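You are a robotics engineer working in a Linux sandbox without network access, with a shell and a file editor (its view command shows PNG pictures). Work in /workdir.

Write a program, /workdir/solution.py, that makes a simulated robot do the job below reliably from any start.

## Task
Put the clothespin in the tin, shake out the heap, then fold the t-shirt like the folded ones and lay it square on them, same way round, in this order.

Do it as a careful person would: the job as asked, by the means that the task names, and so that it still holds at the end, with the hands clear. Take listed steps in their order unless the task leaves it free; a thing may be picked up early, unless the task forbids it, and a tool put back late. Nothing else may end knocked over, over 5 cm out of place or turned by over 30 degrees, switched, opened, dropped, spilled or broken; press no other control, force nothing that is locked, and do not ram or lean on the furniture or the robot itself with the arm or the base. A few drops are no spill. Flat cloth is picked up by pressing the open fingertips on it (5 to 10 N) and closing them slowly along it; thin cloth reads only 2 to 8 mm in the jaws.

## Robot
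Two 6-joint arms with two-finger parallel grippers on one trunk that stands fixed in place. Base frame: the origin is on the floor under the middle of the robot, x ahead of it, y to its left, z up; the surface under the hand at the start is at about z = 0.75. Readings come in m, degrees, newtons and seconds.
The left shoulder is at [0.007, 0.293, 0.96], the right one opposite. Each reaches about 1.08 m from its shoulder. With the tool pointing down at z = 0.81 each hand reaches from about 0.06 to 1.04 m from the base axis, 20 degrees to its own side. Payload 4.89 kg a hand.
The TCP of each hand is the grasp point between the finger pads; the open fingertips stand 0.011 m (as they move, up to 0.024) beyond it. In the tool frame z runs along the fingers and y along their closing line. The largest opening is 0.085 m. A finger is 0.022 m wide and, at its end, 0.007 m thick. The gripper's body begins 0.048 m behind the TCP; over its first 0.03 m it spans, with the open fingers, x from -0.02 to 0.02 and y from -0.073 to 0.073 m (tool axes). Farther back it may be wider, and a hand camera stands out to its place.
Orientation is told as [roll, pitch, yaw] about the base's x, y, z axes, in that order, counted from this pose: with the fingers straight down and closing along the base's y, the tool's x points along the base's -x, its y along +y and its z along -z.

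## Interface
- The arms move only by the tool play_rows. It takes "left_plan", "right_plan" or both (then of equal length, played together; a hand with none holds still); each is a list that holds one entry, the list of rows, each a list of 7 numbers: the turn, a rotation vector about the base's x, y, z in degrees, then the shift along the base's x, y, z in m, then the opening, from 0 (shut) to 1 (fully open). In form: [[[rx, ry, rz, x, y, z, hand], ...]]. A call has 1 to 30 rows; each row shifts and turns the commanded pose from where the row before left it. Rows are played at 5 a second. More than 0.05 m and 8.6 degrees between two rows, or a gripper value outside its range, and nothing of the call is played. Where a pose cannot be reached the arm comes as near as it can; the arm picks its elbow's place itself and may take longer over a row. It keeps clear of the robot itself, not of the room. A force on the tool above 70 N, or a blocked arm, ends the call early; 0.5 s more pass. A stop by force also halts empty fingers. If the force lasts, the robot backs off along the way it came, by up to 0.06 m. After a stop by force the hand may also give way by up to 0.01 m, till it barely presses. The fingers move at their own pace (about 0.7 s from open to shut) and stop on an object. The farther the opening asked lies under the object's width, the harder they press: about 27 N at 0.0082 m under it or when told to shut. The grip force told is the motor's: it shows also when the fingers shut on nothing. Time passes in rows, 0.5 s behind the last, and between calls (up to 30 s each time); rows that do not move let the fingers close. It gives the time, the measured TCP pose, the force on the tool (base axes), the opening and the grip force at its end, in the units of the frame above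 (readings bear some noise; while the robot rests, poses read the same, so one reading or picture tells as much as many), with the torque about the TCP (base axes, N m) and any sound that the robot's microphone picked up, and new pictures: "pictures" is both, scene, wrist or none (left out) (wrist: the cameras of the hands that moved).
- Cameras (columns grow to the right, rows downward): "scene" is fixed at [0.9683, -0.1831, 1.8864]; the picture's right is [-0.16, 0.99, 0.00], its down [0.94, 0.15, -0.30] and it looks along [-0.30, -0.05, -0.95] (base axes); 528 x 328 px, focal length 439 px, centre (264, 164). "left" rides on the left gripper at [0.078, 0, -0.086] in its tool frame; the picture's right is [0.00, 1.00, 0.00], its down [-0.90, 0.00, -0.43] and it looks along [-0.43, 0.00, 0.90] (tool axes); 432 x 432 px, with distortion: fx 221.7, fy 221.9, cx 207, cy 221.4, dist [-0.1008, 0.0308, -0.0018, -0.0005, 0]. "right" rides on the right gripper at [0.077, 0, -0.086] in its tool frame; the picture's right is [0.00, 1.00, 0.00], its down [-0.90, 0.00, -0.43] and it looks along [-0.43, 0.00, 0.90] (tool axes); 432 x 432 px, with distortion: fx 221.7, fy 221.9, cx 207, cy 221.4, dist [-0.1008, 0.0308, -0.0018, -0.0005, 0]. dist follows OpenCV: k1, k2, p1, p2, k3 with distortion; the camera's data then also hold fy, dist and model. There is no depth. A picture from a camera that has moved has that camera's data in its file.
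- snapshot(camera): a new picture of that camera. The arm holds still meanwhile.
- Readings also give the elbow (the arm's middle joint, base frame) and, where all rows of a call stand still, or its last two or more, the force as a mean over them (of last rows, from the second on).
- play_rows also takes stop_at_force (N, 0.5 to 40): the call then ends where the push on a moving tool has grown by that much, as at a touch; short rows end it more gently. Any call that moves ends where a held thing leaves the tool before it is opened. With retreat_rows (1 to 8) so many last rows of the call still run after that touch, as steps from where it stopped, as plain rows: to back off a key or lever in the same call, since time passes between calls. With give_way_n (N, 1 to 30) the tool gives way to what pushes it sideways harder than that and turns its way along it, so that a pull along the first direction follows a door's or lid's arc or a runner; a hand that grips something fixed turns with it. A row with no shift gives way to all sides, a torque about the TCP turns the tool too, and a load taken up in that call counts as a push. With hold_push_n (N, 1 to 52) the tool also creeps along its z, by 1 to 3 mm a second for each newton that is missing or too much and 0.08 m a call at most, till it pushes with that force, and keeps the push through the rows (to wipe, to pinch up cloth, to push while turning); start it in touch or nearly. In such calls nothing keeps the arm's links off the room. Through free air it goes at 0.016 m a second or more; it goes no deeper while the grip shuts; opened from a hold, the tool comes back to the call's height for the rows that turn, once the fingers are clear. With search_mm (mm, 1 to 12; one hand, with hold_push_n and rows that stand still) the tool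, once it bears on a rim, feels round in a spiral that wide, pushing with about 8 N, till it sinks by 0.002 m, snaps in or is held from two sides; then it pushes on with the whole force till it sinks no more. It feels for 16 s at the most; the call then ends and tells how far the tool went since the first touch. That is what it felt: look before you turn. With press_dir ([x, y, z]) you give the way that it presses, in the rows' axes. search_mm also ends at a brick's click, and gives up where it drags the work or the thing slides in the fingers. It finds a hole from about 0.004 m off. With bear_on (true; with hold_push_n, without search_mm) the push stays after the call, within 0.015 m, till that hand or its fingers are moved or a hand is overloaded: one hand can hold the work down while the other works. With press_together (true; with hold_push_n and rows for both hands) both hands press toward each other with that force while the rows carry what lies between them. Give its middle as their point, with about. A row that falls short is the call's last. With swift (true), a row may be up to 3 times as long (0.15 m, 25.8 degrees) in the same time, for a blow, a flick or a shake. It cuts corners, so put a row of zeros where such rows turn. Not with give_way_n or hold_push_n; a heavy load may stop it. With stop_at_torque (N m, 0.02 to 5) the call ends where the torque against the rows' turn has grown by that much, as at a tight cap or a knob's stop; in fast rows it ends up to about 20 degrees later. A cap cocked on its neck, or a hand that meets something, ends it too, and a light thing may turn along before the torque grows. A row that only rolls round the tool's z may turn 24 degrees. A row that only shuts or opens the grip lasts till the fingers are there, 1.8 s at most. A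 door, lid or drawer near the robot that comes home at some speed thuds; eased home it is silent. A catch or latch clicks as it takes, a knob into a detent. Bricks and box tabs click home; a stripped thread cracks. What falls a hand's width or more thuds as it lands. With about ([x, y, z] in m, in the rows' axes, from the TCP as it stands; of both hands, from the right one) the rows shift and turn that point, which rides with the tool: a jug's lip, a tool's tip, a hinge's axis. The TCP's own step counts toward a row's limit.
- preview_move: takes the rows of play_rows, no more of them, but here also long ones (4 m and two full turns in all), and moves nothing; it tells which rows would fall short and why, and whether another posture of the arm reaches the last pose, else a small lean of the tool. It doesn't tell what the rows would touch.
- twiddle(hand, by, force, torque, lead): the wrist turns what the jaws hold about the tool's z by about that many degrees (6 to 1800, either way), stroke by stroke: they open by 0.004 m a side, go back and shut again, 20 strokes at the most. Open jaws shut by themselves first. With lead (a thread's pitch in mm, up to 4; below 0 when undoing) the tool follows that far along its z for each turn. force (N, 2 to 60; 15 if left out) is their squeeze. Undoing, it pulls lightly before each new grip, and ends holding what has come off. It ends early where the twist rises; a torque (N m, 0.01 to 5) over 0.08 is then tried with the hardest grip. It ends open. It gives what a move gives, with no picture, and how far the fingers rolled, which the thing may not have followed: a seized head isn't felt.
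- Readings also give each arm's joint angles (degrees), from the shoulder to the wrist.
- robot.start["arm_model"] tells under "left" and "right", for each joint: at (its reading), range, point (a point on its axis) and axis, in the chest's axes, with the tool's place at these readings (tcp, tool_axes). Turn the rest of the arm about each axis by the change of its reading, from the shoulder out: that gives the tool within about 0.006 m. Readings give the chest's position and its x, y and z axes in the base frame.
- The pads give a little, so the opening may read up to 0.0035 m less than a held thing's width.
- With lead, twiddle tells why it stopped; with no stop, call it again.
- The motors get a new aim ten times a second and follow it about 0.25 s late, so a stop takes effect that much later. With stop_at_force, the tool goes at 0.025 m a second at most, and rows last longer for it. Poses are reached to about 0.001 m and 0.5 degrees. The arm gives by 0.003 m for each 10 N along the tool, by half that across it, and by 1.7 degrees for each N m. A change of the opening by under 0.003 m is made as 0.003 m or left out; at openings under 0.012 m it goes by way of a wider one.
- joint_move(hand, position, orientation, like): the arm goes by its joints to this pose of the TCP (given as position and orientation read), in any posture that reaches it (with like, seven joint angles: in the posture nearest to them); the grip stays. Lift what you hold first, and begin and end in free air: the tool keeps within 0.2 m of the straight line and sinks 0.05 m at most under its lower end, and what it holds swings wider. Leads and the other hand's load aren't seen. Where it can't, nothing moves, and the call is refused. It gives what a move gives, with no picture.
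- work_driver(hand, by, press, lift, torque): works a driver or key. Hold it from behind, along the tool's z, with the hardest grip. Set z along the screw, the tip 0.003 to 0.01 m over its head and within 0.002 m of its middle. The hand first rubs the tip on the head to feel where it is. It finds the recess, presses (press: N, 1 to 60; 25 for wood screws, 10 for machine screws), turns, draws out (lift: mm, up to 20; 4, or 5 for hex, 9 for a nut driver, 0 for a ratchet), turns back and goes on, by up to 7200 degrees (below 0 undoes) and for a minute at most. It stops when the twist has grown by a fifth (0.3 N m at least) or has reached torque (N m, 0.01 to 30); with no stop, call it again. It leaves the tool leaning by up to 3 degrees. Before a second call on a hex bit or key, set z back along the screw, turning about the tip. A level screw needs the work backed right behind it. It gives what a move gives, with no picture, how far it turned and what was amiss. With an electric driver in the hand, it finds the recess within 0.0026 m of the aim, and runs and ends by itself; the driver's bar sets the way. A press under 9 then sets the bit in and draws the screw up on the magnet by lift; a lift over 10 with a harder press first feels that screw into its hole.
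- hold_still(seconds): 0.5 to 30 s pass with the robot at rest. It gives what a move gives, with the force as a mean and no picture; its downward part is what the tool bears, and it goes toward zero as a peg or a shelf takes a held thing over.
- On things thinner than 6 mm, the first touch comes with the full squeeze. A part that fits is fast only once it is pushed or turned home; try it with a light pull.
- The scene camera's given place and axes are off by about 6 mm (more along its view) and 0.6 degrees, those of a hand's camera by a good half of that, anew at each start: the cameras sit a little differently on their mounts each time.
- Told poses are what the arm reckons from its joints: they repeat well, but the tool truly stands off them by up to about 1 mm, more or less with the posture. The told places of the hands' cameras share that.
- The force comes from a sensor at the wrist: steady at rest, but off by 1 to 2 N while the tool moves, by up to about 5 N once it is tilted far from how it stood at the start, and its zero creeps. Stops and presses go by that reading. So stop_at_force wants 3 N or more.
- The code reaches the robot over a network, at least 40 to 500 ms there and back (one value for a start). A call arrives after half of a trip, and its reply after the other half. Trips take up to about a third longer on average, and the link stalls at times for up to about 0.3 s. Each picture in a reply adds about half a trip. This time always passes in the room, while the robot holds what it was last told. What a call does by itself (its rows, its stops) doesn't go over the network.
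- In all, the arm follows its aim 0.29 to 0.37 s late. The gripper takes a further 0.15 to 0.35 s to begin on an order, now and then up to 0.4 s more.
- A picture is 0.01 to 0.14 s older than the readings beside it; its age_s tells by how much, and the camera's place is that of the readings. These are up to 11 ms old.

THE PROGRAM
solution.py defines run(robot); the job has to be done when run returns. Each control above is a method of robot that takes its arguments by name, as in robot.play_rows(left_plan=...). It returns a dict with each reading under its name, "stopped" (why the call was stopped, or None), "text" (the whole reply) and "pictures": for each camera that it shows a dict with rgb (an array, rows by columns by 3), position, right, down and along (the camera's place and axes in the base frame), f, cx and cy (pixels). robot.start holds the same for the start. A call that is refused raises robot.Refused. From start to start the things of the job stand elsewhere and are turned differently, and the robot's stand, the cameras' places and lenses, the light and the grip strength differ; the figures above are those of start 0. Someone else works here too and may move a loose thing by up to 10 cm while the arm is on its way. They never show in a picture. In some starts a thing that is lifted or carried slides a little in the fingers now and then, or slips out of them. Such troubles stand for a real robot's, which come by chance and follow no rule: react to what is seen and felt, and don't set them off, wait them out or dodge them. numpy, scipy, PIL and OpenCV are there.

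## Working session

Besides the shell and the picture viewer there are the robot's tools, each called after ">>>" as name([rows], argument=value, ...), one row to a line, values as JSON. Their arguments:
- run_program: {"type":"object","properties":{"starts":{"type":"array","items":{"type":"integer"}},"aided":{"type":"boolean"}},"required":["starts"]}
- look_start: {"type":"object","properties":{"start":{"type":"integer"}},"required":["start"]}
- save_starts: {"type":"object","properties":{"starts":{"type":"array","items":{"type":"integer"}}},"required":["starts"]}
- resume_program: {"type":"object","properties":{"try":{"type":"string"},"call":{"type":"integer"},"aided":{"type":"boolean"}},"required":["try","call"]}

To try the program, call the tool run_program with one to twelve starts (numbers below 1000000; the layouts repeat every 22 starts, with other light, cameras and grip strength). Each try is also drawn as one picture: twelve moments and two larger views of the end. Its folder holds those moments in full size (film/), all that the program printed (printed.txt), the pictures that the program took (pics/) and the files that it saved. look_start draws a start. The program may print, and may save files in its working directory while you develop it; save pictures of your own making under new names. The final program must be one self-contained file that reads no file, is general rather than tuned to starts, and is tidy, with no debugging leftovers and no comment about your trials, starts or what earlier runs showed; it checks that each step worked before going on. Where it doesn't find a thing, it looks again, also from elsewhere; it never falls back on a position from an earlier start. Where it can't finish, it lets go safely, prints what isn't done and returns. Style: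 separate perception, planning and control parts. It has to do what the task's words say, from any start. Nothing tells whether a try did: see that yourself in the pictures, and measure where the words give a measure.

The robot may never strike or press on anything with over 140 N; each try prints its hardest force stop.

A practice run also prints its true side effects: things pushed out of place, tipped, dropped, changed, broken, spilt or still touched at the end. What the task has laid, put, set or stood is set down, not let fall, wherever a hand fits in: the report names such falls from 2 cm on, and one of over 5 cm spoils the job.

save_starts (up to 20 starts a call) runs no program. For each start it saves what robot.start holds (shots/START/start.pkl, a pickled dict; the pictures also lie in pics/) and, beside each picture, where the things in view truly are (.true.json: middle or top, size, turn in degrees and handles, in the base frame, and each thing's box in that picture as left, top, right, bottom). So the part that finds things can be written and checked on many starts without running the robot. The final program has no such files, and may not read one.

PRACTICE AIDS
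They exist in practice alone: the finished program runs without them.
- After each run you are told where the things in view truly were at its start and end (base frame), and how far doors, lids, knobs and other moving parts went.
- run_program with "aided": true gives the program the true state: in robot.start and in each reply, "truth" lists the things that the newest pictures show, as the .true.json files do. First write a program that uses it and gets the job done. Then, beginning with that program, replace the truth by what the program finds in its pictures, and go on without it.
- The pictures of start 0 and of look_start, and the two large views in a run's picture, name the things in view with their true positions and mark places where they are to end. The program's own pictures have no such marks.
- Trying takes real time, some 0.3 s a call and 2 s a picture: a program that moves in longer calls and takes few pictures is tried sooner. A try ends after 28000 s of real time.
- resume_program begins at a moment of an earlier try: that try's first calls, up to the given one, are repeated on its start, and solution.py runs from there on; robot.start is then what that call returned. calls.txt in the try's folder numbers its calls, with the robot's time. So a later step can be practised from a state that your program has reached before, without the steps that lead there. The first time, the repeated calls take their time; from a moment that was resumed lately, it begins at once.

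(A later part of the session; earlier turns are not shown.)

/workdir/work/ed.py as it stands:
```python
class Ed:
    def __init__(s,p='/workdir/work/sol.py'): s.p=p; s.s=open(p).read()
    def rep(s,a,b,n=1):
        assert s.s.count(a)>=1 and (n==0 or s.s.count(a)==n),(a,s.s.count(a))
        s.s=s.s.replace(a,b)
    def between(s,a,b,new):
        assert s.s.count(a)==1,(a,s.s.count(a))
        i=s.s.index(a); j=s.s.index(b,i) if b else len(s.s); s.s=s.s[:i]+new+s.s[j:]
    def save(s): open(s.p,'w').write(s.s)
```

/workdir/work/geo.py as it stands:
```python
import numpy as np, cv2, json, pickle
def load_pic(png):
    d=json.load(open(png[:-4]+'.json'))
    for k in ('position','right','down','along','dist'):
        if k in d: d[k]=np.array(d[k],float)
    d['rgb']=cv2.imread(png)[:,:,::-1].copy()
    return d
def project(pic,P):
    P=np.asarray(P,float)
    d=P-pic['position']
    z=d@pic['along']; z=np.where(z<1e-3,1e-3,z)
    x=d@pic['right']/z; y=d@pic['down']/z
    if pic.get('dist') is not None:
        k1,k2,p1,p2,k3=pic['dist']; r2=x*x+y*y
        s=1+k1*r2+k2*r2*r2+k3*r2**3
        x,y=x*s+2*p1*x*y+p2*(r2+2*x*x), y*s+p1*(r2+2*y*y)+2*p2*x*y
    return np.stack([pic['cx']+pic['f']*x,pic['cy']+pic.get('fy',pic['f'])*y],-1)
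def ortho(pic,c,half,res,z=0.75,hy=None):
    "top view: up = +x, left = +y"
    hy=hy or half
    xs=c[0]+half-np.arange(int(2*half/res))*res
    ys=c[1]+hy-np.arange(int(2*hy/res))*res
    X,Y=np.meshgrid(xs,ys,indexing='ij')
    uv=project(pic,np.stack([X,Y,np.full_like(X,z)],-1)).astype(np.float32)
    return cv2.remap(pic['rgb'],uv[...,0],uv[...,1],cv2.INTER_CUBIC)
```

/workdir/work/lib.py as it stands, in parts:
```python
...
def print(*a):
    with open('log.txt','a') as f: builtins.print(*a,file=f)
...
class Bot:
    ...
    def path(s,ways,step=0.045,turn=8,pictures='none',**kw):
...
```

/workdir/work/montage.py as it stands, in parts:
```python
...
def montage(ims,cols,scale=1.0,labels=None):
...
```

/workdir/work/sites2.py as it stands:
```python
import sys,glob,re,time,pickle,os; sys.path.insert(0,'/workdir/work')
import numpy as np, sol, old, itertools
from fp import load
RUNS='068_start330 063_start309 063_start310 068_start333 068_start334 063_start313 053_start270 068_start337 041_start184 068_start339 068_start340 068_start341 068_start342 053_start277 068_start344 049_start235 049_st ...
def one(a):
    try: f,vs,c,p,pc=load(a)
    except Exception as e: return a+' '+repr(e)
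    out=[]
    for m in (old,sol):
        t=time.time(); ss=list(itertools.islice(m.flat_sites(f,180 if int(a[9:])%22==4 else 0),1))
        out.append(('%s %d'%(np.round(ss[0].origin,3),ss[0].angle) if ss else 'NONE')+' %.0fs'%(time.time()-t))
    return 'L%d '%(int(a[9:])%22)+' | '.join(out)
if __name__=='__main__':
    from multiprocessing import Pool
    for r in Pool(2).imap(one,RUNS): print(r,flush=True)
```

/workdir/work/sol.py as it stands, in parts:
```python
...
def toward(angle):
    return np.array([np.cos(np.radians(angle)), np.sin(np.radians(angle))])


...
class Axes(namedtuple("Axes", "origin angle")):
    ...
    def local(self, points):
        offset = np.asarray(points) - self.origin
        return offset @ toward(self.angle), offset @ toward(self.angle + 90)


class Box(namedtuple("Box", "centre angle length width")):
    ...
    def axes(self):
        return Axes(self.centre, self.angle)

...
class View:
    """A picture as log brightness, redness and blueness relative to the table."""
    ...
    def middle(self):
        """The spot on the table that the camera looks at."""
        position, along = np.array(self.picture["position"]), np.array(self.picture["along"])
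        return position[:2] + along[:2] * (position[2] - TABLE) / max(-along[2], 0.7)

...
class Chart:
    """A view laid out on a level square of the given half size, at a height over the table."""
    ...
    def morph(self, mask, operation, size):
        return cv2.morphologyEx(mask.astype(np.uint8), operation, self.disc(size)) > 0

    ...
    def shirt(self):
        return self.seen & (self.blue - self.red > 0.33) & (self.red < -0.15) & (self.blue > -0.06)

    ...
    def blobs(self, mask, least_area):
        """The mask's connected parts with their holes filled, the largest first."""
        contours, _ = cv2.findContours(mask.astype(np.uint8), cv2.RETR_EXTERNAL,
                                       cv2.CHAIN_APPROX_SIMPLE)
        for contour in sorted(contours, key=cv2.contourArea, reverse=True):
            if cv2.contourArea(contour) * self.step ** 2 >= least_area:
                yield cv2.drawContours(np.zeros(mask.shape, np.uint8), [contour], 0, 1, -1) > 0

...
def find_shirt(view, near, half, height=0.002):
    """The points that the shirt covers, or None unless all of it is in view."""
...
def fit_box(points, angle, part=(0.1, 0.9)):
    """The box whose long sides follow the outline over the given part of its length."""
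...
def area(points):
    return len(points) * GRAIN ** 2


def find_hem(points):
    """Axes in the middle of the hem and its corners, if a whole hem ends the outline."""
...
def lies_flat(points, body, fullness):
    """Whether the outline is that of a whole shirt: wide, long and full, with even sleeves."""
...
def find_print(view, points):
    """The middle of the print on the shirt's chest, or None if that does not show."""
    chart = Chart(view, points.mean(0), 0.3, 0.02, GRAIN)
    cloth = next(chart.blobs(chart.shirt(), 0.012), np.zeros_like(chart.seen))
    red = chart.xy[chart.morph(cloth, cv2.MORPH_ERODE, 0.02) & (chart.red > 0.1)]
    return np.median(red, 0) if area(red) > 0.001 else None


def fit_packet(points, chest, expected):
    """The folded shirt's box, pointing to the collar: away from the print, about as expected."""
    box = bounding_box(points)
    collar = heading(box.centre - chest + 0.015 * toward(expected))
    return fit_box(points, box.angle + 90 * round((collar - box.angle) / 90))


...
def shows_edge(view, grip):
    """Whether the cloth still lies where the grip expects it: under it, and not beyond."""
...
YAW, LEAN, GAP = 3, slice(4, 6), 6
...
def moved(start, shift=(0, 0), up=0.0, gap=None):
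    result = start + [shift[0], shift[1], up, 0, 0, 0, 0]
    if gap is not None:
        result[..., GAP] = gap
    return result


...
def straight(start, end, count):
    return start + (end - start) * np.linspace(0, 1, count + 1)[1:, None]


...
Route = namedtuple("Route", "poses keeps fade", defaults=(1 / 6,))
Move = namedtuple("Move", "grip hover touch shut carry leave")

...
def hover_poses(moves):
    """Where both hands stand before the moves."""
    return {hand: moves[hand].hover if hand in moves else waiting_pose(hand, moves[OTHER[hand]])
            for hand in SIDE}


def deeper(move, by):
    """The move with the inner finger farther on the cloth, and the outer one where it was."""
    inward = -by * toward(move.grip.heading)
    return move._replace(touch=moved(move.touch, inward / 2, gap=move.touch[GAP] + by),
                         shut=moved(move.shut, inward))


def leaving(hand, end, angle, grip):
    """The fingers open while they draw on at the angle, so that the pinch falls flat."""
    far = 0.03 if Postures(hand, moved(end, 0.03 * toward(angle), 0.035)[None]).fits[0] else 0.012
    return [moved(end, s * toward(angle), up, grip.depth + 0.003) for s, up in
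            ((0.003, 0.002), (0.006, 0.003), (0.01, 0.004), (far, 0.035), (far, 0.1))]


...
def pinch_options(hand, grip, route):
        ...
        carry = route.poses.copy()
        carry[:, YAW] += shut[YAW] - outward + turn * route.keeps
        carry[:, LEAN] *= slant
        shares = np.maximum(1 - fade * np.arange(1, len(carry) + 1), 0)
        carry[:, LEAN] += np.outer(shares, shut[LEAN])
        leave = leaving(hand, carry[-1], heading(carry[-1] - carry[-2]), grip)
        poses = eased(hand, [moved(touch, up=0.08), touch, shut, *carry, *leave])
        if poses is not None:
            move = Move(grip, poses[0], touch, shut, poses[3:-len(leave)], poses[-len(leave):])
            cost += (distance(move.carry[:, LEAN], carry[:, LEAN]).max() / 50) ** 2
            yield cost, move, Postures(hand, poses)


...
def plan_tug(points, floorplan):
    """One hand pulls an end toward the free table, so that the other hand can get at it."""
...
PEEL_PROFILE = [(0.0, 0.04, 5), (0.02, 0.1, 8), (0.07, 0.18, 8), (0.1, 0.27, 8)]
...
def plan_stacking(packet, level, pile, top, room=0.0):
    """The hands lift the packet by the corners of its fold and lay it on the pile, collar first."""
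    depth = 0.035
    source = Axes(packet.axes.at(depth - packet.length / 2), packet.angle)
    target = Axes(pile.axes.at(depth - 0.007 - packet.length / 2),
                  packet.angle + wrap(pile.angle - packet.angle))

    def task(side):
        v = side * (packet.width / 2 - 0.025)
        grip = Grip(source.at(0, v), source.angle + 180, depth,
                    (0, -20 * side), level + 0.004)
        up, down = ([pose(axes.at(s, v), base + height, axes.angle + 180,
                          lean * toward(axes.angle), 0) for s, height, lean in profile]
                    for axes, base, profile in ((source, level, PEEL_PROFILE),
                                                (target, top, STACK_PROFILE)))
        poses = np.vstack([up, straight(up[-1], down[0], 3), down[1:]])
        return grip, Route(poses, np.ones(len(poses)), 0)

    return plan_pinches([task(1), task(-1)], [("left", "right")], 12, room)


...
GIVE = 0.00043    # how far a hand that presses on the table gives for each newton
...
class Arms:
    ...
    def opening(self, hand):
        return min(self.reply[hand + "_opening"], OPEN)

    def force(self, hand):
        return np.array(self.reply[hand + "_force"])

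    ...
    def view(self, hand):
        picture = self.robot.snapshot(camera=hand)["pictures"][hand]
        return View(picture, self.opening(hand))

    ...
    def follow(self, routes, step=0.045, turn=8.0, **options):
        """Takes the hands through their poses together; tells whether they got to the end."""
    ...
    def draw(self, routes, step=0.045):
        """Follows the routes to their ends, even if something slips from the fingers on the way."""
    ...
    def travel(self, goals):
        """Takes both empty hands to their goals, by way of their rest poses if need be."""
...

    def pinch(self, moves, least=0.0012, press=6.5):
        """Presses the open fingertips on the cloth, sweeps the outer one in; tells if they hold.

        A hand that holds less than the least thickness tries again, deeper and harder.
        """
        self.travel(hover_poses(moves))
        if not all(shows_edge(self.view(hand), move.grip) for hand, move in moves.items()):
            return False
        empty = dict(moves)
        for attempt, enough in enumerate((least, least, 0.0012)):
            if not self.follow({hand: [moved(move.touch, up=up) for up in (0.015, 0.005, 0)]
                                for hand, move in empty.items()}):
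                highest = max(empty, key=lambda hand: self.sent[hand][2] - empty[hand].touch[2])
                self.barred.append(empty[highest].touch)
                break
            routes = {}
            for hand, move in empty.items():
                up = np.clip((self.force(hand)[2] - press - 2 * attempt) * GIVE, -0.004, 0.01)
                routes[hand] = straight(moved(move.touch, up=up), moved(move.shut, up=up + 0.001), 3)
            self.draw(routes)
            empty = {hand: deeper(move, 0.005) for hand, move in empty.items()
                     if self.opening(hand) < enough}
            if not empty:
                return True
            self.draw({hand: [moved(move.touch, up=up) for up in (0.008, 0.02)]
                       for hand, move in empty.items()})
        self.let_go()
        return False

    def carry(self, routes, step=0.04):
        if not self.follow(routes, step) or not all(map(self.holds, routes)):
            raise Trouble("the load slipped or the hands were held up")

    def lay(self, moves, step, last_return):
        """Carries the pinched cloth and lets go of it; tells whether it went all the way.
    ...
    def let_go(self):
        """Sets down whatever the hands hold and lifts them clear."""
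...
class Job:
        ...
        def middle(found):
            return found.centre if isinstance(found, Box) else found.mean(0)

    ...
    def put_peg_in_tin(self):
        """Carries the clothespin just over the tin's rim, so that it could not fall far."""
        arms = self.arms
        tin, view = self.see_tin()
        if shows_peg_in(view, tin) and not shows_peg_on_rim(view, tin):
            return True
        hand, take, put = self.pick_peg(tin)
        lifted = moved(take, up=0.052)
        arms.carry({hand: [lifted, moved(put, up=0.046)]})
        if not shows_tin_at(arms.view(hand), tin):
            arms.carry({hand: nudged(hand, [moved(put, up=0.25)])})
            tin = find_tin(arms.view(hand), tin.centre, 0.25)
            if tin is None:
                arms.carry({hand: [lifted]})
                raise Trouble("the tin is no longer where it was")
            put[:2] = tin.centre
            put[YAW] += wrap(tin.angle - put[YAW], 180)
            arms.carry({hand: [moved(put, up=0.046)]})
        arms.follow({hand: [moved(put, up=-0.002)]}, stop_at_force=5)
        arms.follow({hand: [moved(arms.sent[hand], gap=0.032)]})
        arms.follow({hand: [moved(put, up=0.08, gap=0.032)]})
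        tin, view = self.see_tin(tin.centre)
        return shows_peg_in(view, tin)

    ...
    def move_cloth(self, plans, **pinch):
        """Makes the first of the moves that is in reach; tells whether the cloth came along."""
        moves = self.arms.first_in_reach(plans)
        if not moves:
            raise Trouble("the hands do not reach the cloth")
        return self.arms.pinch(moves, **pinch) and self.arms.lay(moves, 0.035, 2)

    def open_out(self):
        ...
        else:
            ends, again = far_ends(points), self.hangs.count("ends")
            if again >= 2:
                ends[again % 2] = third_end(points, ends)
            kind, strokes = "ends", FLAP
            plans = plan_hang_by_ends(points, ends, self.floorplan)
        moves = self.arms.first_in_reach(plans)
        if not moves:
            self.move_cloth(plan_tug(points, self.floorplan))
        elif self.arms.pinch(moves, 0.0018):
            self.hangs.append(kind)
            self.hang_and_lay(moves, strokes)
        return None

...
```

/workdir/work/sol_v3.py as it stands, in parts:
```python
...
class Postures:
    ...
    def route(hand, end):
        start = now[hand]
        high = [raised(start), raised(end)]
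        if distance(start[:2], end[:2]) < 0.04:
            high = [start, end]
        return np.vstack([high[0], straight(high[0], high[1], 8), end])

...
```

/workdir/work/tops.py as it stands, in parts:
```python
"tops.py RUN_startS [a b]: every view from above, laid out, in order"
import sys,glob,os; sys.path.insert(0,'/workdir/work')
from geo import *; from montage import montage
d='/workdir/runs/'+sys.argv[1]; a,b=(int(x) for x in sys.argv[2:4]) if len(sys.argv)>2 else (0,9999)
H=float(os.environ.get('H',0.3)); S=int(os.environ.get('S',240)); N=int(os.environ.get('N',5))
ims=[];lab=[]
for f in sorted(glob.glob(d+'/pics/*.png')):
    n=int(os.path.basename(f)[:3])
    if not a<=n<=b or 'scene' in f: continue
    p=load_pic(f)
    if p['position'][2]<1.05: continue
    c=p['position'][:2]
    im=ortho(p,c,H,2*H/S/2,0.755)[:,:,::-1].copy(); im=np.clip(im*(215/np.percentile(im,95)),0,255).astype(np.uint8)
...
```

```bash
cd /workdir; for r in 069 070 071; do grep "draw<pinch\|\*" runs/${r}_start350/log.txt | cut -c1-200; done; python3 -c "
import cv2,numpy as np
cv2.imwrite('work/o.png',np.hstack([cv2.imread('runs/%s_start350/shots.png'%r) for r in ('069','070','071')]))"
```

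```text
  * variant p350(job)
#8 264.7 w17 n3 draw<pinch<p350 L [0.362, 0.346, 0.784] [0, 10, -80] F[-3.2, -0.6, 8.0] o0.0025 R [0.386, 0.214, 0.784] [0, -10, 100] F[-2.9, -1.8, 7.5] o0.0067 
#9 266.5 w17 n2 draw<pinch<p350 L [0.339, 0.342, 0.795] [0, 10, -80] F[-0.3, 0.1, -0.6] o0.0555 
#11 269.3 w14 n3 draw<pinch<p350 L [0.368, 0.347, 0.783] [0, 10, -80] F[-3.1, -0.1, 9.1] o0.0032 
  * packet Box(centre=array([0.433, 0.02 ]), angle=np.float64(13.329098580011815), length=np.float64(0.2358075817007152), width=np.float64(0.20418512719484777)) 0.9594711138898707 0.01513866138982469 
  * variant p350(job,0.015)
#8 266.1 w26 n3 draw<pinch<p350 L [0.379, 0.348, 0.783] [0, 10, -80] F[0.6, 1.2, 7.6] o0.0073 R [0.387, 0.214, 0.783] [0, -10, 100] F[0.5, -0.3, 4.5] o0.0073 
  * packet Box(centre=array([0.433, 0.011]), angle=np.float64(8.187339125288378), length=np.float64(0.23779925611724362), width=np.float64(0.18837975135906548)) 0.9740032578953973 0.003178665584925854
  * variant p350(job,0,0.015)
#8 264.7 w11 n3 draw<pinch<p350 L [0.366, 0.331, 0.783] [0, 10, -80] F[-2.8, 0.0, 6.6] o0.0032 R [0.386, 0.214, 0.784] [0, -10, 100] F[-2.9, -1.5, 7.4] o0.0073 
  * packet Box(centre=array([0.443, 0.017]), angle=np.float64(8.86380900982716), length=np.float64(0.2399335508103679), width=np.float64(0.2061771289816169)) 0.9213077775450008 0.0054238846591525966 0
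```

View /workdir/work/o.png

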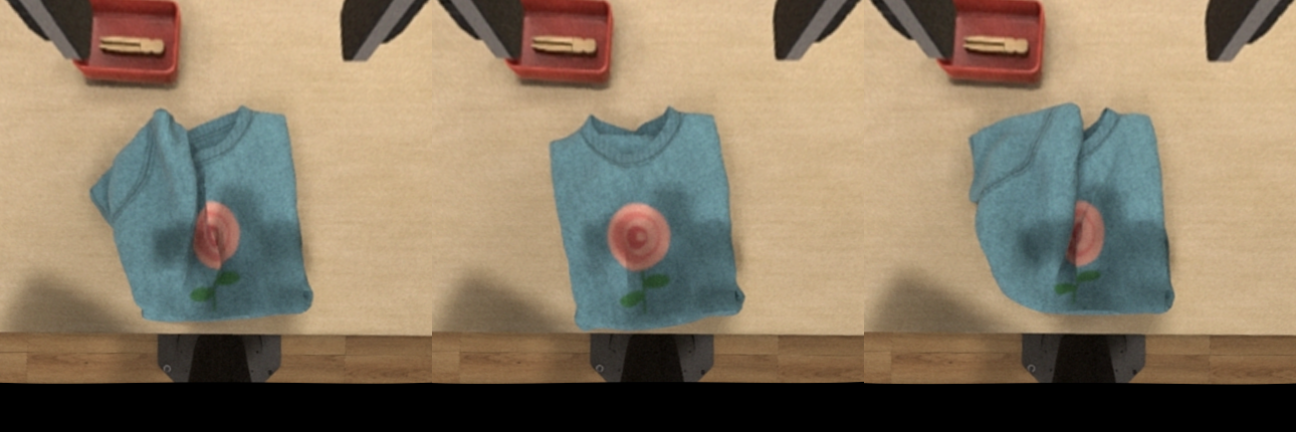

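```bash
cd /workdir; cat work/judge.py; cat > work/printstat.py <<'E'
import sys,glob,os; sys.path.insert(0,'/workdir/work')
from geo import *; from sol import *
rows=[]
for d in sorted(sum((glob.glob('/workdir/runs/%s_*'%a) for a in sys.argv[1:]),[])):
    for f in sorted(glob.glob(d+'/pics/*.png'))[::-1][:14]:
        if 'scene' in f: continue
        p=load_pic(f)
        if p['position'][2]<1.08: continue
        v=View(p,0.085); pts=find_shirt(v,v.middle(),0.3,0.05)
        if pts is None or area(pts)>0.06: continue
        ch=Chart(v,pts.mean(0),0.3,0.05,GRAIN); cloth=next(ch.blobs(ch.shirt(),0.012),np.zeros_like(ch.seen))
        red=ch.xy[ch.morph(cloth,cv2.MORPH_ERODE,0.02)&(ch.red>0.1)]
        if len(red)<20: rows.append((0,0,0,d[14:],os.path.basename(f))); continue
        ev=np.sqrt(np.linalg.eigvalsh(np.cov(red.T))); pk=fit_packet(pts,np.median(red,0),0)
        rows.append((ev[0]/ev[1],area(red),pk.axes.local(np.median(red,0))[1],d[14:],os.path.basename(f)))
rows.sort(); print(len(rows))
for r in rows[:16]: print('%.2f %.4f %.3f'%r[:3],*r[3:])
print('area pct',np.percentile([r[1] for r in rows],[2,5,25,50,95]).round(4)); print('offset pct',np.percentile([abs(r[2]) for r in rows],[50,75,90,95,99]).round(4))
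E
python3 work/printstat.py 053 054 063 064 068 069 070 071
```

```text
"judge.py run: measures the last packet against the pile as last seen, from the run's pictures"
import sys,glob,re,os; sys.path.insert(0,'/workdir/work')
from geo import *; from montage import montage; from sol import *
S=int(os.environ.get('S',300)); N=int(os.environ.get('N',4))
ims=[];lab=[]
for a in sys.argv[1:]:
  for d in sorted(glob.glob('/workdir/runs/'+a+'*')):
    fs=sorted(glob.glob(d+'/pics/*.png'))[::-1]; pile=None; packs=[]
    for f in fs[:16]:
        p=load_pic(f)
        if not 1.08<p['position'][2]<1.3: continue
        c=p['position'][:2]
        v=View(p,0.085); b=find_pile(v,c,0.42)
        if b is not None and distance(b.centre,c)<0.13: pile=b; break
        pts=find_shirt(v,c,0.42,0.059)
        if pts is not None: packs.append((p,v,pts))
    out=d.split('/')[-1]+' %d calls '%len(open(d+'/calls.txt').readlines())
    if packs and pile is not None:
        for p,v,pts in (packs[-1],packs[0])[:len(packs)]:
            ch=find_print(v,pts)
            if ch is None: out+=' no print'; continue
            k=fit_packet(pts,ch,pile.angle)
            out+='| %.3f x %.3f fill %.3f out %.3f turn %.1f '%(k.length,k.width,area(pts)/k.length/k.width,np.percentile(k.beyond(pts),99.9),wrap(k.angle-pile.angle))
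            if p is packs[-1][0]: out+='misfit %.3f pile %.3f x %.3f '%(misfit(k,pile),pile.length,pile.width)
        c=pts.mean(0)
    else: p=load_pic(fs[0]); c=p['position'][:2]
    print(out,open(d+'/printed.txt').read()[:200].strip())
    im=ortho(p,c,0.15,0.001,0.80)[:,:,::-1].copy(); im=np.clip(im*(215/np.percentile(im,95)),0,255).astype(np.uint8)
    ims.append(cv2.resize(im,(S,S),interpolation=cv2.INTER_AREA)); lab.append(d.split('start')[-1])
cv2.imwrite('/workdir/work/o.png',montage(ims,min(N,len(ims)),1,lab))
286
0.00 0.0000 0.000 053_start264 121_right.png
0.00 0.0000 0.000 053_start265 168_right.png
0.00 0.0000 0.000 053_start266 140_right.png
0.00 0.0000 0.000 053_start267 177_right.png
0.00 0.0000 0.000 053_start270 123_right.png
0.00 0.0000 0.000 053_start273 158_left.png
0.00 0.0000 0.000 053_start273 161_left.png
0.00 0.0000 0.000 053_start273 179_left.png
0.00 0.0000 0.000 053_start277 124_right.png
0.00 0.0000 0.000 053_start278 122_right.png
0.00 0.0000 0.000 054_start267 155_right.png
0.00 0.0000 0.000 054_start273 144_left.png
0.00 0.0000 0.000 054_start290 143_left.png
0.00 0.0000 0.000 054_start297 125_right.png
0.00 0.0000 0.000 054_start306 312_left.png
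0.00 0.0000 0.000 054_start306 315_left.png
area pct [0.     0.     0.     0.0026 0.0041]
offset pct [0.0031 0.0087 0.0158 0.0194 0.0328]
```

```bash
cd /workdir; sed -i 's/if len(red)<20: rows.append.*/if len(red)<20 or distance(pts.mean(0),p["position"][:2])>0.1: continue/; s/rows\[:16\]/rows[:18]+sorted(rows,key=lambda r:r[1])[:8]/' work/printstat.py; python3 work/printstat.py 053 054 063 064 068 069 070 071
```

```text
157
0.53 0.0021 -0.013 071_start350 205_left.png
0.56 0.0023 -0.007 068_start350 206_left.png
0.62 0.0019 -0.003 068_start330 169_right.png
0.70 0.0029 -0.008 069_start350 208_left.png
0.75 0.0029 0.001 068_start330 147_right.png
0.75 0.0021 -0.002 064_start319 188_right.png
0.76 0.0026 -0.003 054_start290 163_left.png
0.81 0.0024 -0.006 053_start267 215_left.png
0.82 0.0031 0.016 053_start266 154_right.png
0.83 0.0030 0.014 063_start326 168_right.png
0.83 0.0024 0.002 054_start297 160_right.png
0.83 0.0024 0.000 068_start340 172_right.png
0.83 0.0024 -0.003 054_start290 184_left.png
0.84 0.0025 0.002 053_start270 159_right.png
0.85 0.0024 -0.009 064_start317 175_left.png
0.85 0.0026 -0.005 063_start308 172_right.png
0.85 0.0025 -0.002 068_start344 174_right.png
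0.86 0.0026 0.004 064_start322 174_right.png
0.62 0.0019 -0.003 068_start330 169_right.png
0.53 0.0021 -0.013 071_start350 205_left.png
0.75 0.0021 -0.002 064_start319 188_right.png
0.86 0.0022 -0.004 064_start314 187_right.png
0.94 0.0022 0.002 064_start321 196_right.png
0.56 0.0023 -0.007 068_start350 206_left.png
0.89 0.0023 0.009 063_start328 186_left.png
0.93 0.0023 0.001 063_start329 160_right.png
area pct [0.0022 0.0023 0.0028 0.0033 0.0042]
offset pct [0.0041 0.0088 0.0147 0.0187 0.0279]
```

```bash
cd /workdir; python3 - <<'E'
import sys; sys.path.insert(0,'work')
from ed import Ed
e=Ed()
e.rep('Move = namedtuple("Move", "grip hover touch shut carry leave")','Move = namedtuple("Move", "grip hover touch shut carry leave keeps")')
e.between('def deeper(move, by):','def leaving(','''def deeper(move):
    """The move with the inner finger farther on the cloth, and the outer one where it was."""
    by = move.grip.depth / 4
    inward = -by * toward(move.grip.heading)
    return move._replace(touch=moved(move.touch, inward / 2, gap=move.touch[GAP] + by),
                         shut=moved(move.shut, inward),
                         carry=move.carry + np.outer(move.keeps, np.pad(inward, (0, 5))),
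                         leave=moved(move.leave, move.keeps[-1] * inward))


''')
e.rep('''            move = Move(grip, poses[0], touch, shut, poses[3:-len(leave)], poses[-len(leave):])''','''            move = Move(grip, poses[0], touch, shut, *np.split(poses[3:], [len(carry)]),
                        route.keeps)''')
e.between('    def pinch(self, moves, least=0.0012, press=6.5):','    def carry(self, routes','''    def pinch(self, moves, least=0.0012, press=6.5):
        """Presses the open fingertips on the cloth and sweeps the outer one in.

        A hand that holds less than the least thickness tries again, deeper and harder.
        Gives the moves as they were begun, or None if the cloth is not held.
        """
        self.travel(hover_poses(moves))
        if not all(shows_edge(self.view(hand), move.grip) for hand, move in moves.items()):
            return None
        empty = moves
        for attempt, enough in enumerate((least, least, 0.0012)):
            if not self.follow({hand: [moved(move.touch, up=up) for up in (0.015, 0.005, 0)]
                                for hand, move in empty.items()}):
                highest = max(empty, key=lambda hand: self.sent[hand][2] - empty[hand].touch[2])
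                self.barred.append(empty[highest].touch)
                break
            routes = {}
            for hand, move in empty.items():
                up = np.clip((self.force(hand)[2] - press - 2 * attempt) * GIVE, -0.004, 0.01)
                routes[hand] = straight(moved(move.touch, up=up),
                                        moved(move.shut, up=up + 0.001), 3)
            self.draw(routes)
            empty = {hand: move for hand, move in empty.items() if self.opening(hand) < enough}
            if not empty:
                return moves
            self.draw({hand: [moved(move.touch, up=up) for up in (0.008, 0.02)]
                       for hand, move in empty.items()})
            empty = {hand: deeper(move) for hand, move in empty.items()}
            moves = {**moves, **empty}
        self.let_go()
        return None

''')
e.rep('''        return self.arms.pinch(moves, **pinch) and self.arms.lay(moves, 0.035, 2)''','''        moves = self.arms.pinch(moves, **pinch)
        return bool(moves) and self.arms.lay(moves, 0.035, 2)''')
e.rep('''            self.move_cloth(plan_tug(points, self.floorplan))
        elif self.arms.pinch(moves, 0.0018):
            self.hangs.append(kind)''','''            self.move_cloth(plan_tug(points, self.floorplan))
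            return None
        moves = self.arms.pinch(moves, 0.0018)
        if moves:
            self.hangs.append(kind)''')
e.rep('''        arms = self.arms
        arrived = arms.pinch(moves, 0.003) and arms.lay(moves, 0.03, len(PEEL_PROFILE) + 1)
''','''        moves = self.arms.pinch(moves, 0.0045)    # a thinner pinch lacks the inner layers
        arrived = bool(moves) and self.arms.lay(moves, 0.03, len(PEEL_PROFILE) + 1)
''')
e.rep("    depth = 0.035\n","    depth = 0.044\n")
e.save()
E
grep -h "\* packet" runs/05[34]*/log.txt runs/06[38]*/log.txt | awk '{print $(NF-2)}' | sort -n | head -20 | cut -c1-5 | tr '\n' ' '; python3 work/stack2.py | cut -c1-150
```

```text
0.924 0.925 0.931 0.933 0.933 0.945 0.947 0.948 0.949 0.950 0.952 0.952 0.955 0.956 0.957 0.957 0.958 0.958 0.961 0.961 L 0 [ 0.69 -0.15] shift 0.20 l y -90 l10 e39 r y -90 l 0 e25 | [ 0.69 -0.15] shift 0.20 l y -90 l10 e41 r y -90 l 0 e25
L 1 [ 0.65 -0.19] shift 0.32 l y -90 l10 e39 r y -90 l 0 e25 | [ 0.65 -0.15] shift 0.36 l y  90 l 0 e33 r y -90 l 0 e25
L 2 [ 0.65 -0.13] shift 0.04 l y -90 l10 e37 r y -90 l 0 e25 | [ 0.65 -0.13] shift 0.04 l y -90 l10 e39 r y -90 l 0 e25
L 3 [0.38 0.08] shift 0.20 l y  90 l 0 e25 r y -90 l 0 e10 | same
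L 4 [0.66 0.1 ] shift 0.04 l y  90 l 0 e25 r y -90 l 0 e12 | same
L 5 [0.5  0.01] shift 0.00 l y  90 l 0 e25 r y -90 l10 e17 | [0.5  0.01] shift 0.00 l y  90 l10 e27 r y -90 l 0 e15
L 6 [ 0.56 -0.22] shift 0.12 l y-110 l28 e36 r y -90 l 0 e25 | [ 0.56 -0.22] shift 0.12 l y-110 l20 e36 r y -90 l10 e27
L 7 [ 0.55 -0.14] shift 0.00 l y-110 l20 e34 r y -90 l 0 e25 | [ 0.55 -0.14] shift 0.00 l y -90 l20 e35 r y -90 l10 e27
L 8 [ 0.57 -0.2 ] shift 0.00 l y-110 l28 e39 r y -90 l 0 e25 | same
L 9 [0.52 0.23] shift 0.00 l y -90 l 0 e25 r y -90 l 0 e25 | same
L10 [ 0.7  -0.14] shift 0.16 l y  90 l 0 e37 r y -90 l 0 e25 | [ 0.7  -0.14] shift 0.16 l y -90 l10 e39 r y -90 l 0 e25
L11 AttributeError("'NoneType' object has no attribute 'groups'" | same
L12 [ 0.51 -0.18] shift 0.12 l y  70 l20 e26 r y -90 l10 e15 | [ 0.51 -0.18] shift 0.12 l y-110 l20 e26 r y -90 l 0 e17
L13 [ 0.61 -0.16] shift 0.08 l y -90 l 0 e38 r y -90 l10 e27 | [ 0.61 -0.16] shift 0.08 l y -90 l10 e39 r y -90 l 0 e25
L14 [ 0.46 -0.11] shift 0.12 l y -90 l20 e32 r y -90 l10 e14 | [ 0.45 -0.15] shift 0.08 l y-110 l20 e26 r y -90 l10 e14
L15 [ 0.6  -0.03] shift 0.00 l y  90 l 0 e25 r y -90 l 0 e25 | same
L16 [ 0.65 -0.02] shift 0.00 l y  90 l 0 e25 r y -90 l 0 e25 | [ 0.65 -0.02] shift 0.00 l y  90 l 0 e26 r y -90 l 0 e25
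L17 [ 0.6  -0.13] shift 0.00 l y -90 l10 e33 r y -90 l 0 e25 | same
L18 [ 0.64 -0.01] shift 0.00 l y  90 l 0 e25 r y -90 l 0 e25 | [ 0.64 -0.01] shift 0.00 l y  90 l 0 e26 r y -90 l 0 e25
L19 [ 0.56 -0.05] shift 0.00 l y  90 l10 e27 r y -90 l 0 e23 | [ 0.56 -0.05] shift 0.00 l y  90 l10 e27 r y -90 l 0 e25
L20 [0.47 0.3 ] shift 0.00 l y  90 l10 e27 r y -90 l10 e27 | same
L20 [0.47 0.31] shift 0.00 l y  90 l 0 e25 r y -90 l 0 e25 | same
L21 [ 0.55 -0.11] shift 0.00 l y  90 l10 e27 r y -90 l 0 e25 | same
```

```bash
cd /workdir; grep "\*" runs/068_start334/log.txt | cut -c1-200 | sed 's/np.float64//g'; S=250 N=6 H=0.32 python3 work/tops.py 068_start334 60 200; cp work/o.png work/o1.png;  S=250 N=6 H=0.32 python3 work/tops.py 068_start356 40 200; python3 -c "
import cv2,numpy as np
a,b=cv2.imread('work/o1.png'),cv2.imread('work/o.png'); cv2.imwrite('work/o.png',np.vstack([a[:500],b[:500]]))"
```

```text
  * pile Box(centre=array([ 0.342, -0.221]), angle=(-3.234360660107882), length=(0.22937701980363406), width=(0.19062751043756226)) 0.04129406195827012
  * area 0.02934 hem None
  * area 0.044073 hem None
  * area 0.106335 hem Axes(origin=array([0.364, 0.154]), angle=10)
  * body Box(centre=array([0.52 , 0.184]), angle=(9.827932923378956), length=(0.3292425200836705), width=(0.32115144771485526)) 1.0056582809761299 False
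  * area 0.138276 hem Axes(origin=array([0.289, 0.069]), angle=20)
  * body Box(centre=array([0.487, 0.136]), angle=(19.486275764870946), length=(0.4185033666945299), width=(0.32167124129102576)) 1.0271541304642653 True
  * area 0.136242 hem Axes(origin=array([0.701, 0.094]), angle=170)
  * body Box(centre=array([0.498, 0.127]), angle=(170.33068448539893), length=(0.432413315732027), width=(0.31123079241245694)) 1.0123469825424987 False
  * bulge 0.11539747246588408
  * bulge 0.0032724930291823523
  * bulge 0.09582901345631398
  * bulge -0.007215929807737373
  * strip Box(centre=array([0.498, 0.121]), angle=(171.48012516456026), length=(0.431587799078038), width=(0.17801065027478546)) 0.9827375677227763
  * packet Box(centre=array([0.655, 0.096]), angle=(-7.075531653244135), length=(0.2331627259029765), width=(0.19403296097581701)) 0.9729836380408509 0.002864370114981029
  * pile Box(centre=array([ 0.342, -0.221]), angle=(-3.3846064417512025), length=(0.22811330577851846), width=(0.19063964133948713))
  * packet Box(centre=array([0.657, 0.097]), angle=(-6.759100741628812), length=(0.2337639123889781), width=(0.19383911555685432)) 0.9748284080446474 0.002510300570560341
  * pile Box(centre=array([ 0.334, -0.187]), angle=(3.9978518367927904), length=(0.2284119805522049), width=(0.1907643445875608))
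  * packet Box(centre=array([ 0.332, -0.19 ]), angle=(4.365083247361498), length=(0.23001039521975553), width=(0.20500598282915983)) 0.9743707900762911 0.0046717210042478
  * misfit 0.009965980009228407
15
17
```

View /workdir/work/o.png

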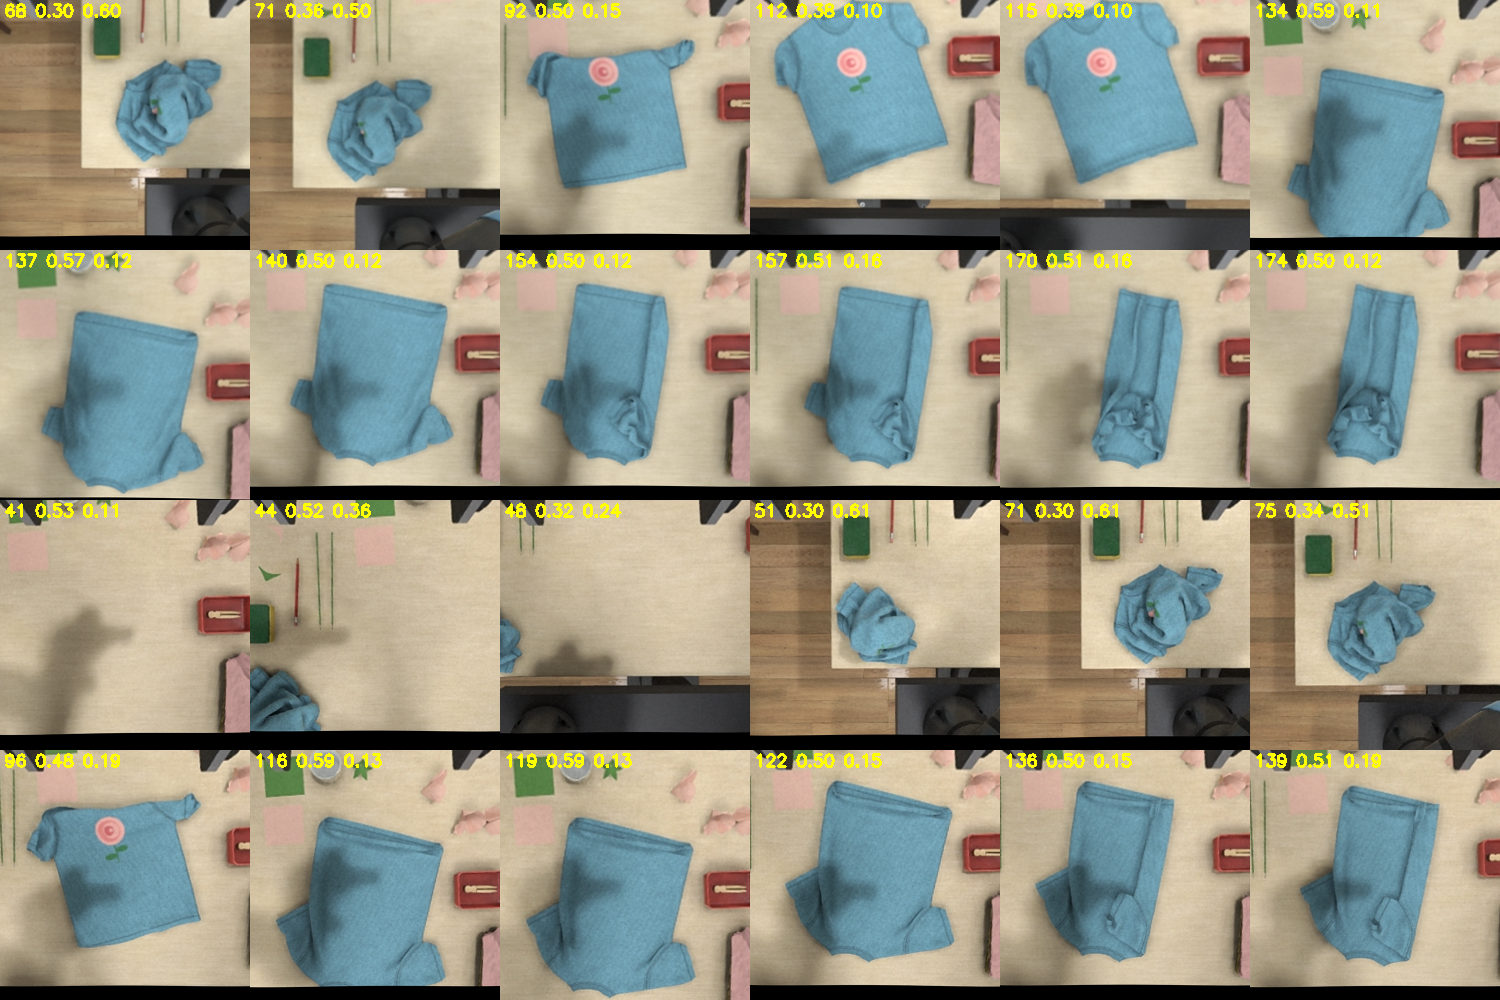

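```bash
cd /workdir; cat > work/big.py <<'E'
"big.py H S N run:pic[:z] ... : laid-out views centred on the shirt"
import sys,glob; sys.path.insert(0,'/workdir/work')
from geo import *; from montage import montage; from sol import *
H,S,N=float(sys.argv[1]),int(sys.argv[2]),int(sys.argv[3]); ims=[];lab=[]
for a in sys.argv[4:]:
    r,n,*z=a.split(':'); z=float(z[0]) if z else 0.005
    p=load_pic(glob.glob('/workdir/runs/%s/pics/%03d_*.png'%(r.replace('_','_start'),int(n)))[0]); v=View(p,0.085)
    pts=find_shirt(v,v.middle(),0.45,z); c=p['position'][:2] if pts is None else pts.mean(0)
    im=ortho(p,c,H,2*H/S,0.75+z)[:,:,::-1].copy(); im=np.clip(im*(235/np.percentile(im,95)),0,255).astype(np.uint8)
    ims.append(cv2.resize(im,(S,S))); lab.append(a)
cv2.imwrite('/workdir/work/o.png',montage(ims,min(N,len(ims)),1,lab))
E
ls runs/068_start334/pics/*.png | tail -12 | xargs -n1 basename | tr '\n' ' '; ls runs/068_start356/pics/*.png | tail -14 | xargs -n1 basename | tr '\n' ' '; grep -n "hang_and_lay\|pull_taut\|shake" runs/068_start334/log.txt | tail -7 | cut -c1-220
```

```text
174_left.png 178_right.png 179_left.png 187_left.png 190_right.png 198_right.png 201_left.png 204_right.png 209_left.png 210_right.png 219_right.png 226_right.png 128_right.png 136_left.png 139_left.png 144_right.png 145_left.png 153_left.png 156_left.png 160_right.png 161_left.png 169_left.png 173_right.png 177_left.png 178_right.png 187_right.png 98:#89 135.3 w15 n6 draw<hang_and_lay<open_out L [0.24, 0.199, 0.885] [-24, -1, 110] F[-0.7, 0.8, -0.7] o0.0329 R [0.32, -0.074, 0.885] [-25, 0, 110] F[0.8, -0.6, -0.7] o0.0331 
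114:#103 180.1 w38 n16 draw<hang_and_lay<open_out L [0.425, 0.276, 1.233] [1, -2, 80] F[-0.4, -0.2, -0.3] o0.0032 R [0.379, 0.018, 1.233] [0, 0, 80] F[0.6, -1.1, -0.5] o0.0029 
115:#104 182.0 w12 n3 pull_taut<hang_and_lay<open_out L [0.428, 0.295, 1.233] [1, -2, 80] F[-0.4, -2.4, -0.3] o0.0032 R [0.375, -0.002, 1.233] [0, 0, 80] F[0.5, 1.7, -0.5] o0.0029 STOP stopped in row 1 (right hand): the 
117:#105 183.0 w5 n1 draw<pull_taut<hang_and_lay L [0.427, 0.286, 1.233] [1, -2, 80] F[-0.1, -0.1, -0.4] o0.0032 R [0.378, 0.008, 1.234] [0, 0, 80] F[0.0, -1.1, -0.5] o0.0029 
118:#106 188.8 w48 n25 shake<hang_and_lay<open_out L [0.426, 0.286, 1.234] [1, -1, 80] F[-0.4, -0.5, -0.7] o0.0032 R [0.377, 0.008, 1.234] [0, 0, 80] F[0.4, -0.6, -0.8] o0.0029 
119:#107 194.2 w50 n23 draw<hang_and_lay<open_out L [0.702, 0.238, 0.786] [25, 0, 80] F[-1.3, -1.2, 0.5] o0.0032 R [0.652, -0.04, 0.786] [25, 0, 80] F[-0.5, -0.8, -0.6] o0.0029 
120:#108 196.2 w12 n6 draw<hang_and_lay<open_out L [0.73, 0.233, 0.885] [25, 0, 80] F[-1.0, -2.0, 0.0] o0.0331 R [0.682, -0.046, 0.884] [25, 0, 80] F[-0.4, -1.6, -1.2] o0.0329 
```

```bash
cd /workdir; python3 work/big.py 0.26 375 4 068_334:140 068_334:174 068_334:187:0.02 068_334:219:0.06 068_356:122 068_356:156 068_356:169:0.02 068_356:187:0.06
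```

```text
(no output)
```

View /workdir/work/o.png

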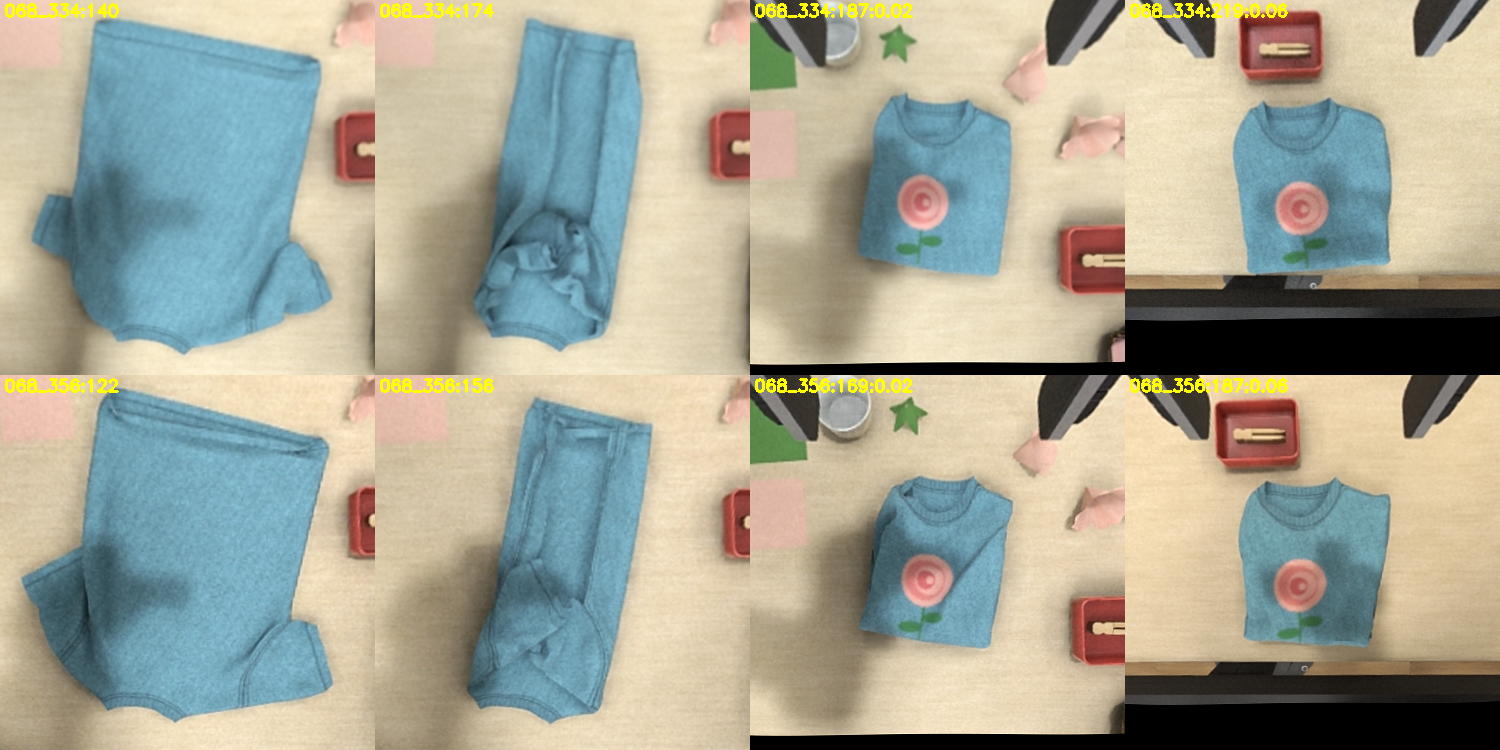

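```bash
cd /workdir; cat > work/neckstat.py <<'E'
import sys,glob,os,re; sys.path.insert(0,'/workdir/work')
from geo import *; from sol import *
def neck(points,body):
    s,v=body.axes.local(points)
    hull=cv2.approxPolyDP(cv2.convexHull(np.c_[s,v].astype(np.float32)),0.003,True)[:,0]
    best=None
    for a,b in zip(hull,np.roll(hull,1,0)):
        mid=(a+b)/2; d=abs(a-b)
        if mid[0]>body.length/2-0.03 and abs(mid[1])<0.04 and 0.075<d[1]<0.125 and d[0]<0.4*d[1]: best=(mid[1],d[1],np.degrees(np.arctan((a-b)[0]/(a-b)[1])))
    return best
def one(d):
    flat=fin=strip=None
    for f in sorted(glob.glob(d+'/pics/*.png')):
        if 'scene' in f: continue
        p=load_pic(f)
        if p['position'][2]<1.08: continue
        v=View(p,0.085); c=p['position'][:2]; pts=find_shirt(v,v.middle(),0.42,0.002)
        if pts is None: continue
        if area(pts)>0.125:
            h=find_hem(pts)
            if h:
                body=fit_box(pts,h[0].angle,(0.08,0.52)); s,w=body.axes.local(pts)
                if lies_flat(pts,body,0.95): flat=(neck(pts,body),w[s>body.length/2-0.04].mean(),(w[s>0].max()+w[s>0].min())/2); ang=body.angle
        elif flat and area(pts)<0.07:
            pts=find_shirt(v,v.middle(),0.42,0.02); ch=find_print(v,pts) if pts is not None else None
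            if ch is not None and fin is None:
                k=fit_packet(pts,ch,ang+180); fin=(neck(pts,k),k.axes.local(ch)[1]); break
    if not flat or not fin: return d[14:]+' -'
    f=lambda n: '%6.3f w%.3f a%3.0f'%n if n else ' '*18
    return '%s L%2d flat %s top %6.3f sleeves %6.3f | packet %s print %6.3f'%(d[14:],int(d[23:])%22,f(flat[0]),flat[1],flat[2],f(fin[0]),fin[1])
if __name__=='__main__':
    from multiprocessing import Pool
    for r in Pool(2).imap(one,sorted(sum((glob.glob('/workdir/runs/%s_*'%a) for a in sys.argv[1:]),[]))): print(r,flush=True)
E
python3 work/neckstat.py 063 064 068
```

```text
063_start308 L 0 flat  0.010 w0.100 a  2 top  0.004 sleeves -0.010 | packet -0.025 w0.108 a  4 print -0.008
063_start309 L 1 flat  0.008 w0.105 a -0 top  0.004 sleeves -0.004 | packet -0.020 w0.111 a 15 print  0.000
063_start310 L 2 flat  0.001 w0.103 a  0 top  0.001 sleeves  0.008 | packet -0.021 w0.117 a  2 print -0.007
063_start313 L 5 flat  0.011 w0.105 a  0 top  0.002 sleeves  0.006 | packet -0.023 w0.112 a  1 print -0.008
063_start325 L17 flat  0.007 w0.099 a  0 top  0.005 sleeves  0.002 | packet -0.009 w0.099 a -2 print -0.000
063_start326 L18 flat  0.010 w0.111 a -2 top  0.001 sleeves  0.007 | packet  0.016 w0.123 a -6 print -0.003
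063_start328 L20 flat  0.010 w0.092 a  1 top  0.009 sleeves -0.006 | packet  0.023 w0.103 a -9 print  0.011
063_start329 L21 flat  0.000 w0.099 a -1 top  0.001 sleeves -0.002 | packet -0.002 w0.089 a -7 print  0.003
064_start311 L 3 flat  0.019 w0.090 a  1 top  0.019 sleeves -0.005 | packet  0.008 w0.111 a-15 print  0.008
064_start312 L 4 flat -0.005 w0.076 a  2 top -0.005 sleeves -0.008 | packet  0.006 w0.084 a  2 print  0.027
064_start314 L 6 flat  0.007 w0.109 a  0 top  0.004 sleeves -0.006 | packet -0.018 w0.116 a  1 print -0.004
064_start315 L 7 flat  0.010 w0.097 a  1 top  0.006 sleeves -0.001 | packet  0.007 w0.098 a  0 print  0.009
064_start316 L 8 flat  0.011 w0.100 a  2 top  0.007 sleeves -0.006 | packet -0.012 w0.092 a  8 print  0.001
064_start317 L 9 flat  0.007 w0.102 a  1 top  0.012 sleeves -0.017 | packet -0.018 w0.093 a -2 print -0.011
064_start318 L10 flat -0.002 w0.109 a  2 top  0.002 sleeves -0.008 | packet                    print -0.008
064_start319 L11 flat  0.008 w0.098 a -1 top -0.000 sleeves -0.004 | packet -0.013 w0.095 a  0 print -0.003
064_start320 L12 flat  0.001 w0.108 a  0 top  0.002 sleeves -0.002 | packet -0.005 w0.087 a -3 print -0.003
064_start321 L13 flat  0.002 w0.105 a -0 top  0.003 sleeves  0.003 | packet                    print  0.001
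064_start322 L14 flat  0.001 w0.094 a  1 top -0.000 sleeves -0.003 | packet -0.002 w0.081 a -6 print  0.006
064_start323 L15 flat  0.001 w0.108 a  0 top  0.006 sleeves -0.001 | packet -0.021 w0.116 a  4 print -0.001
068_start330 L 0 flat  0.007 w0.105 a  1 top  0.010 sleeves -0.009 | packet -0.005 w0.108 a  3 print -0.001
068_start333 L 3 flat  0.006 w0.102 a -2 top  0.001 sleeves  0.004 | packet -0.020 w0.113 a  9 print -0.008
068_start334 L 4 flat -0.010 w0.092 a  2 top  0.000 sleeves  0.013 | packet  0.016 w0.087 a -2 print  0.018
068_start337 L 7 flat  0.008 w0.102 a  2 top  0.005 sleeves -0.001 | packet                    print -0.002
068_start339 L 9 flat  0.008 w0.095 a  1 top  0.014 sleeves -0.017 | packet -0.018 w0.094 a  0 print -0.002
068_start340 L10 flat  0.014 w0.088 a  1 top  0.006 sleeves -0.011 | packet                    print -0.001
068_start341 -
068_start342 L12 flat  0.002 w0.109 a  2 top  0.004 sleeves  0.004 | packet -0.001 w0.078 a -4 print -0.000
068_start344 L14 flat  0.009 w0.104 a  0 top  0.006 sleeves -0.002 | packet -0.024 w0.117 a  7 print -0.002
068_start350 L20 flat  0.006 w0.099 a  1 top  0.004 sleeves -0.007 | packet -0.004 w0.115 a -4 print  0.004
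068_start355 L 3 flat  0.013 w0.096 a -0 top  0.004 sleeves  0.001 | packet -0.012 w0.091 a  3 print  0.003
068_start356 L 4 flat -0.025 w0.095 a  0 top -0.012 sleeves  0.003 | packet  0.008 w0.080 a -9 print  0.011
```

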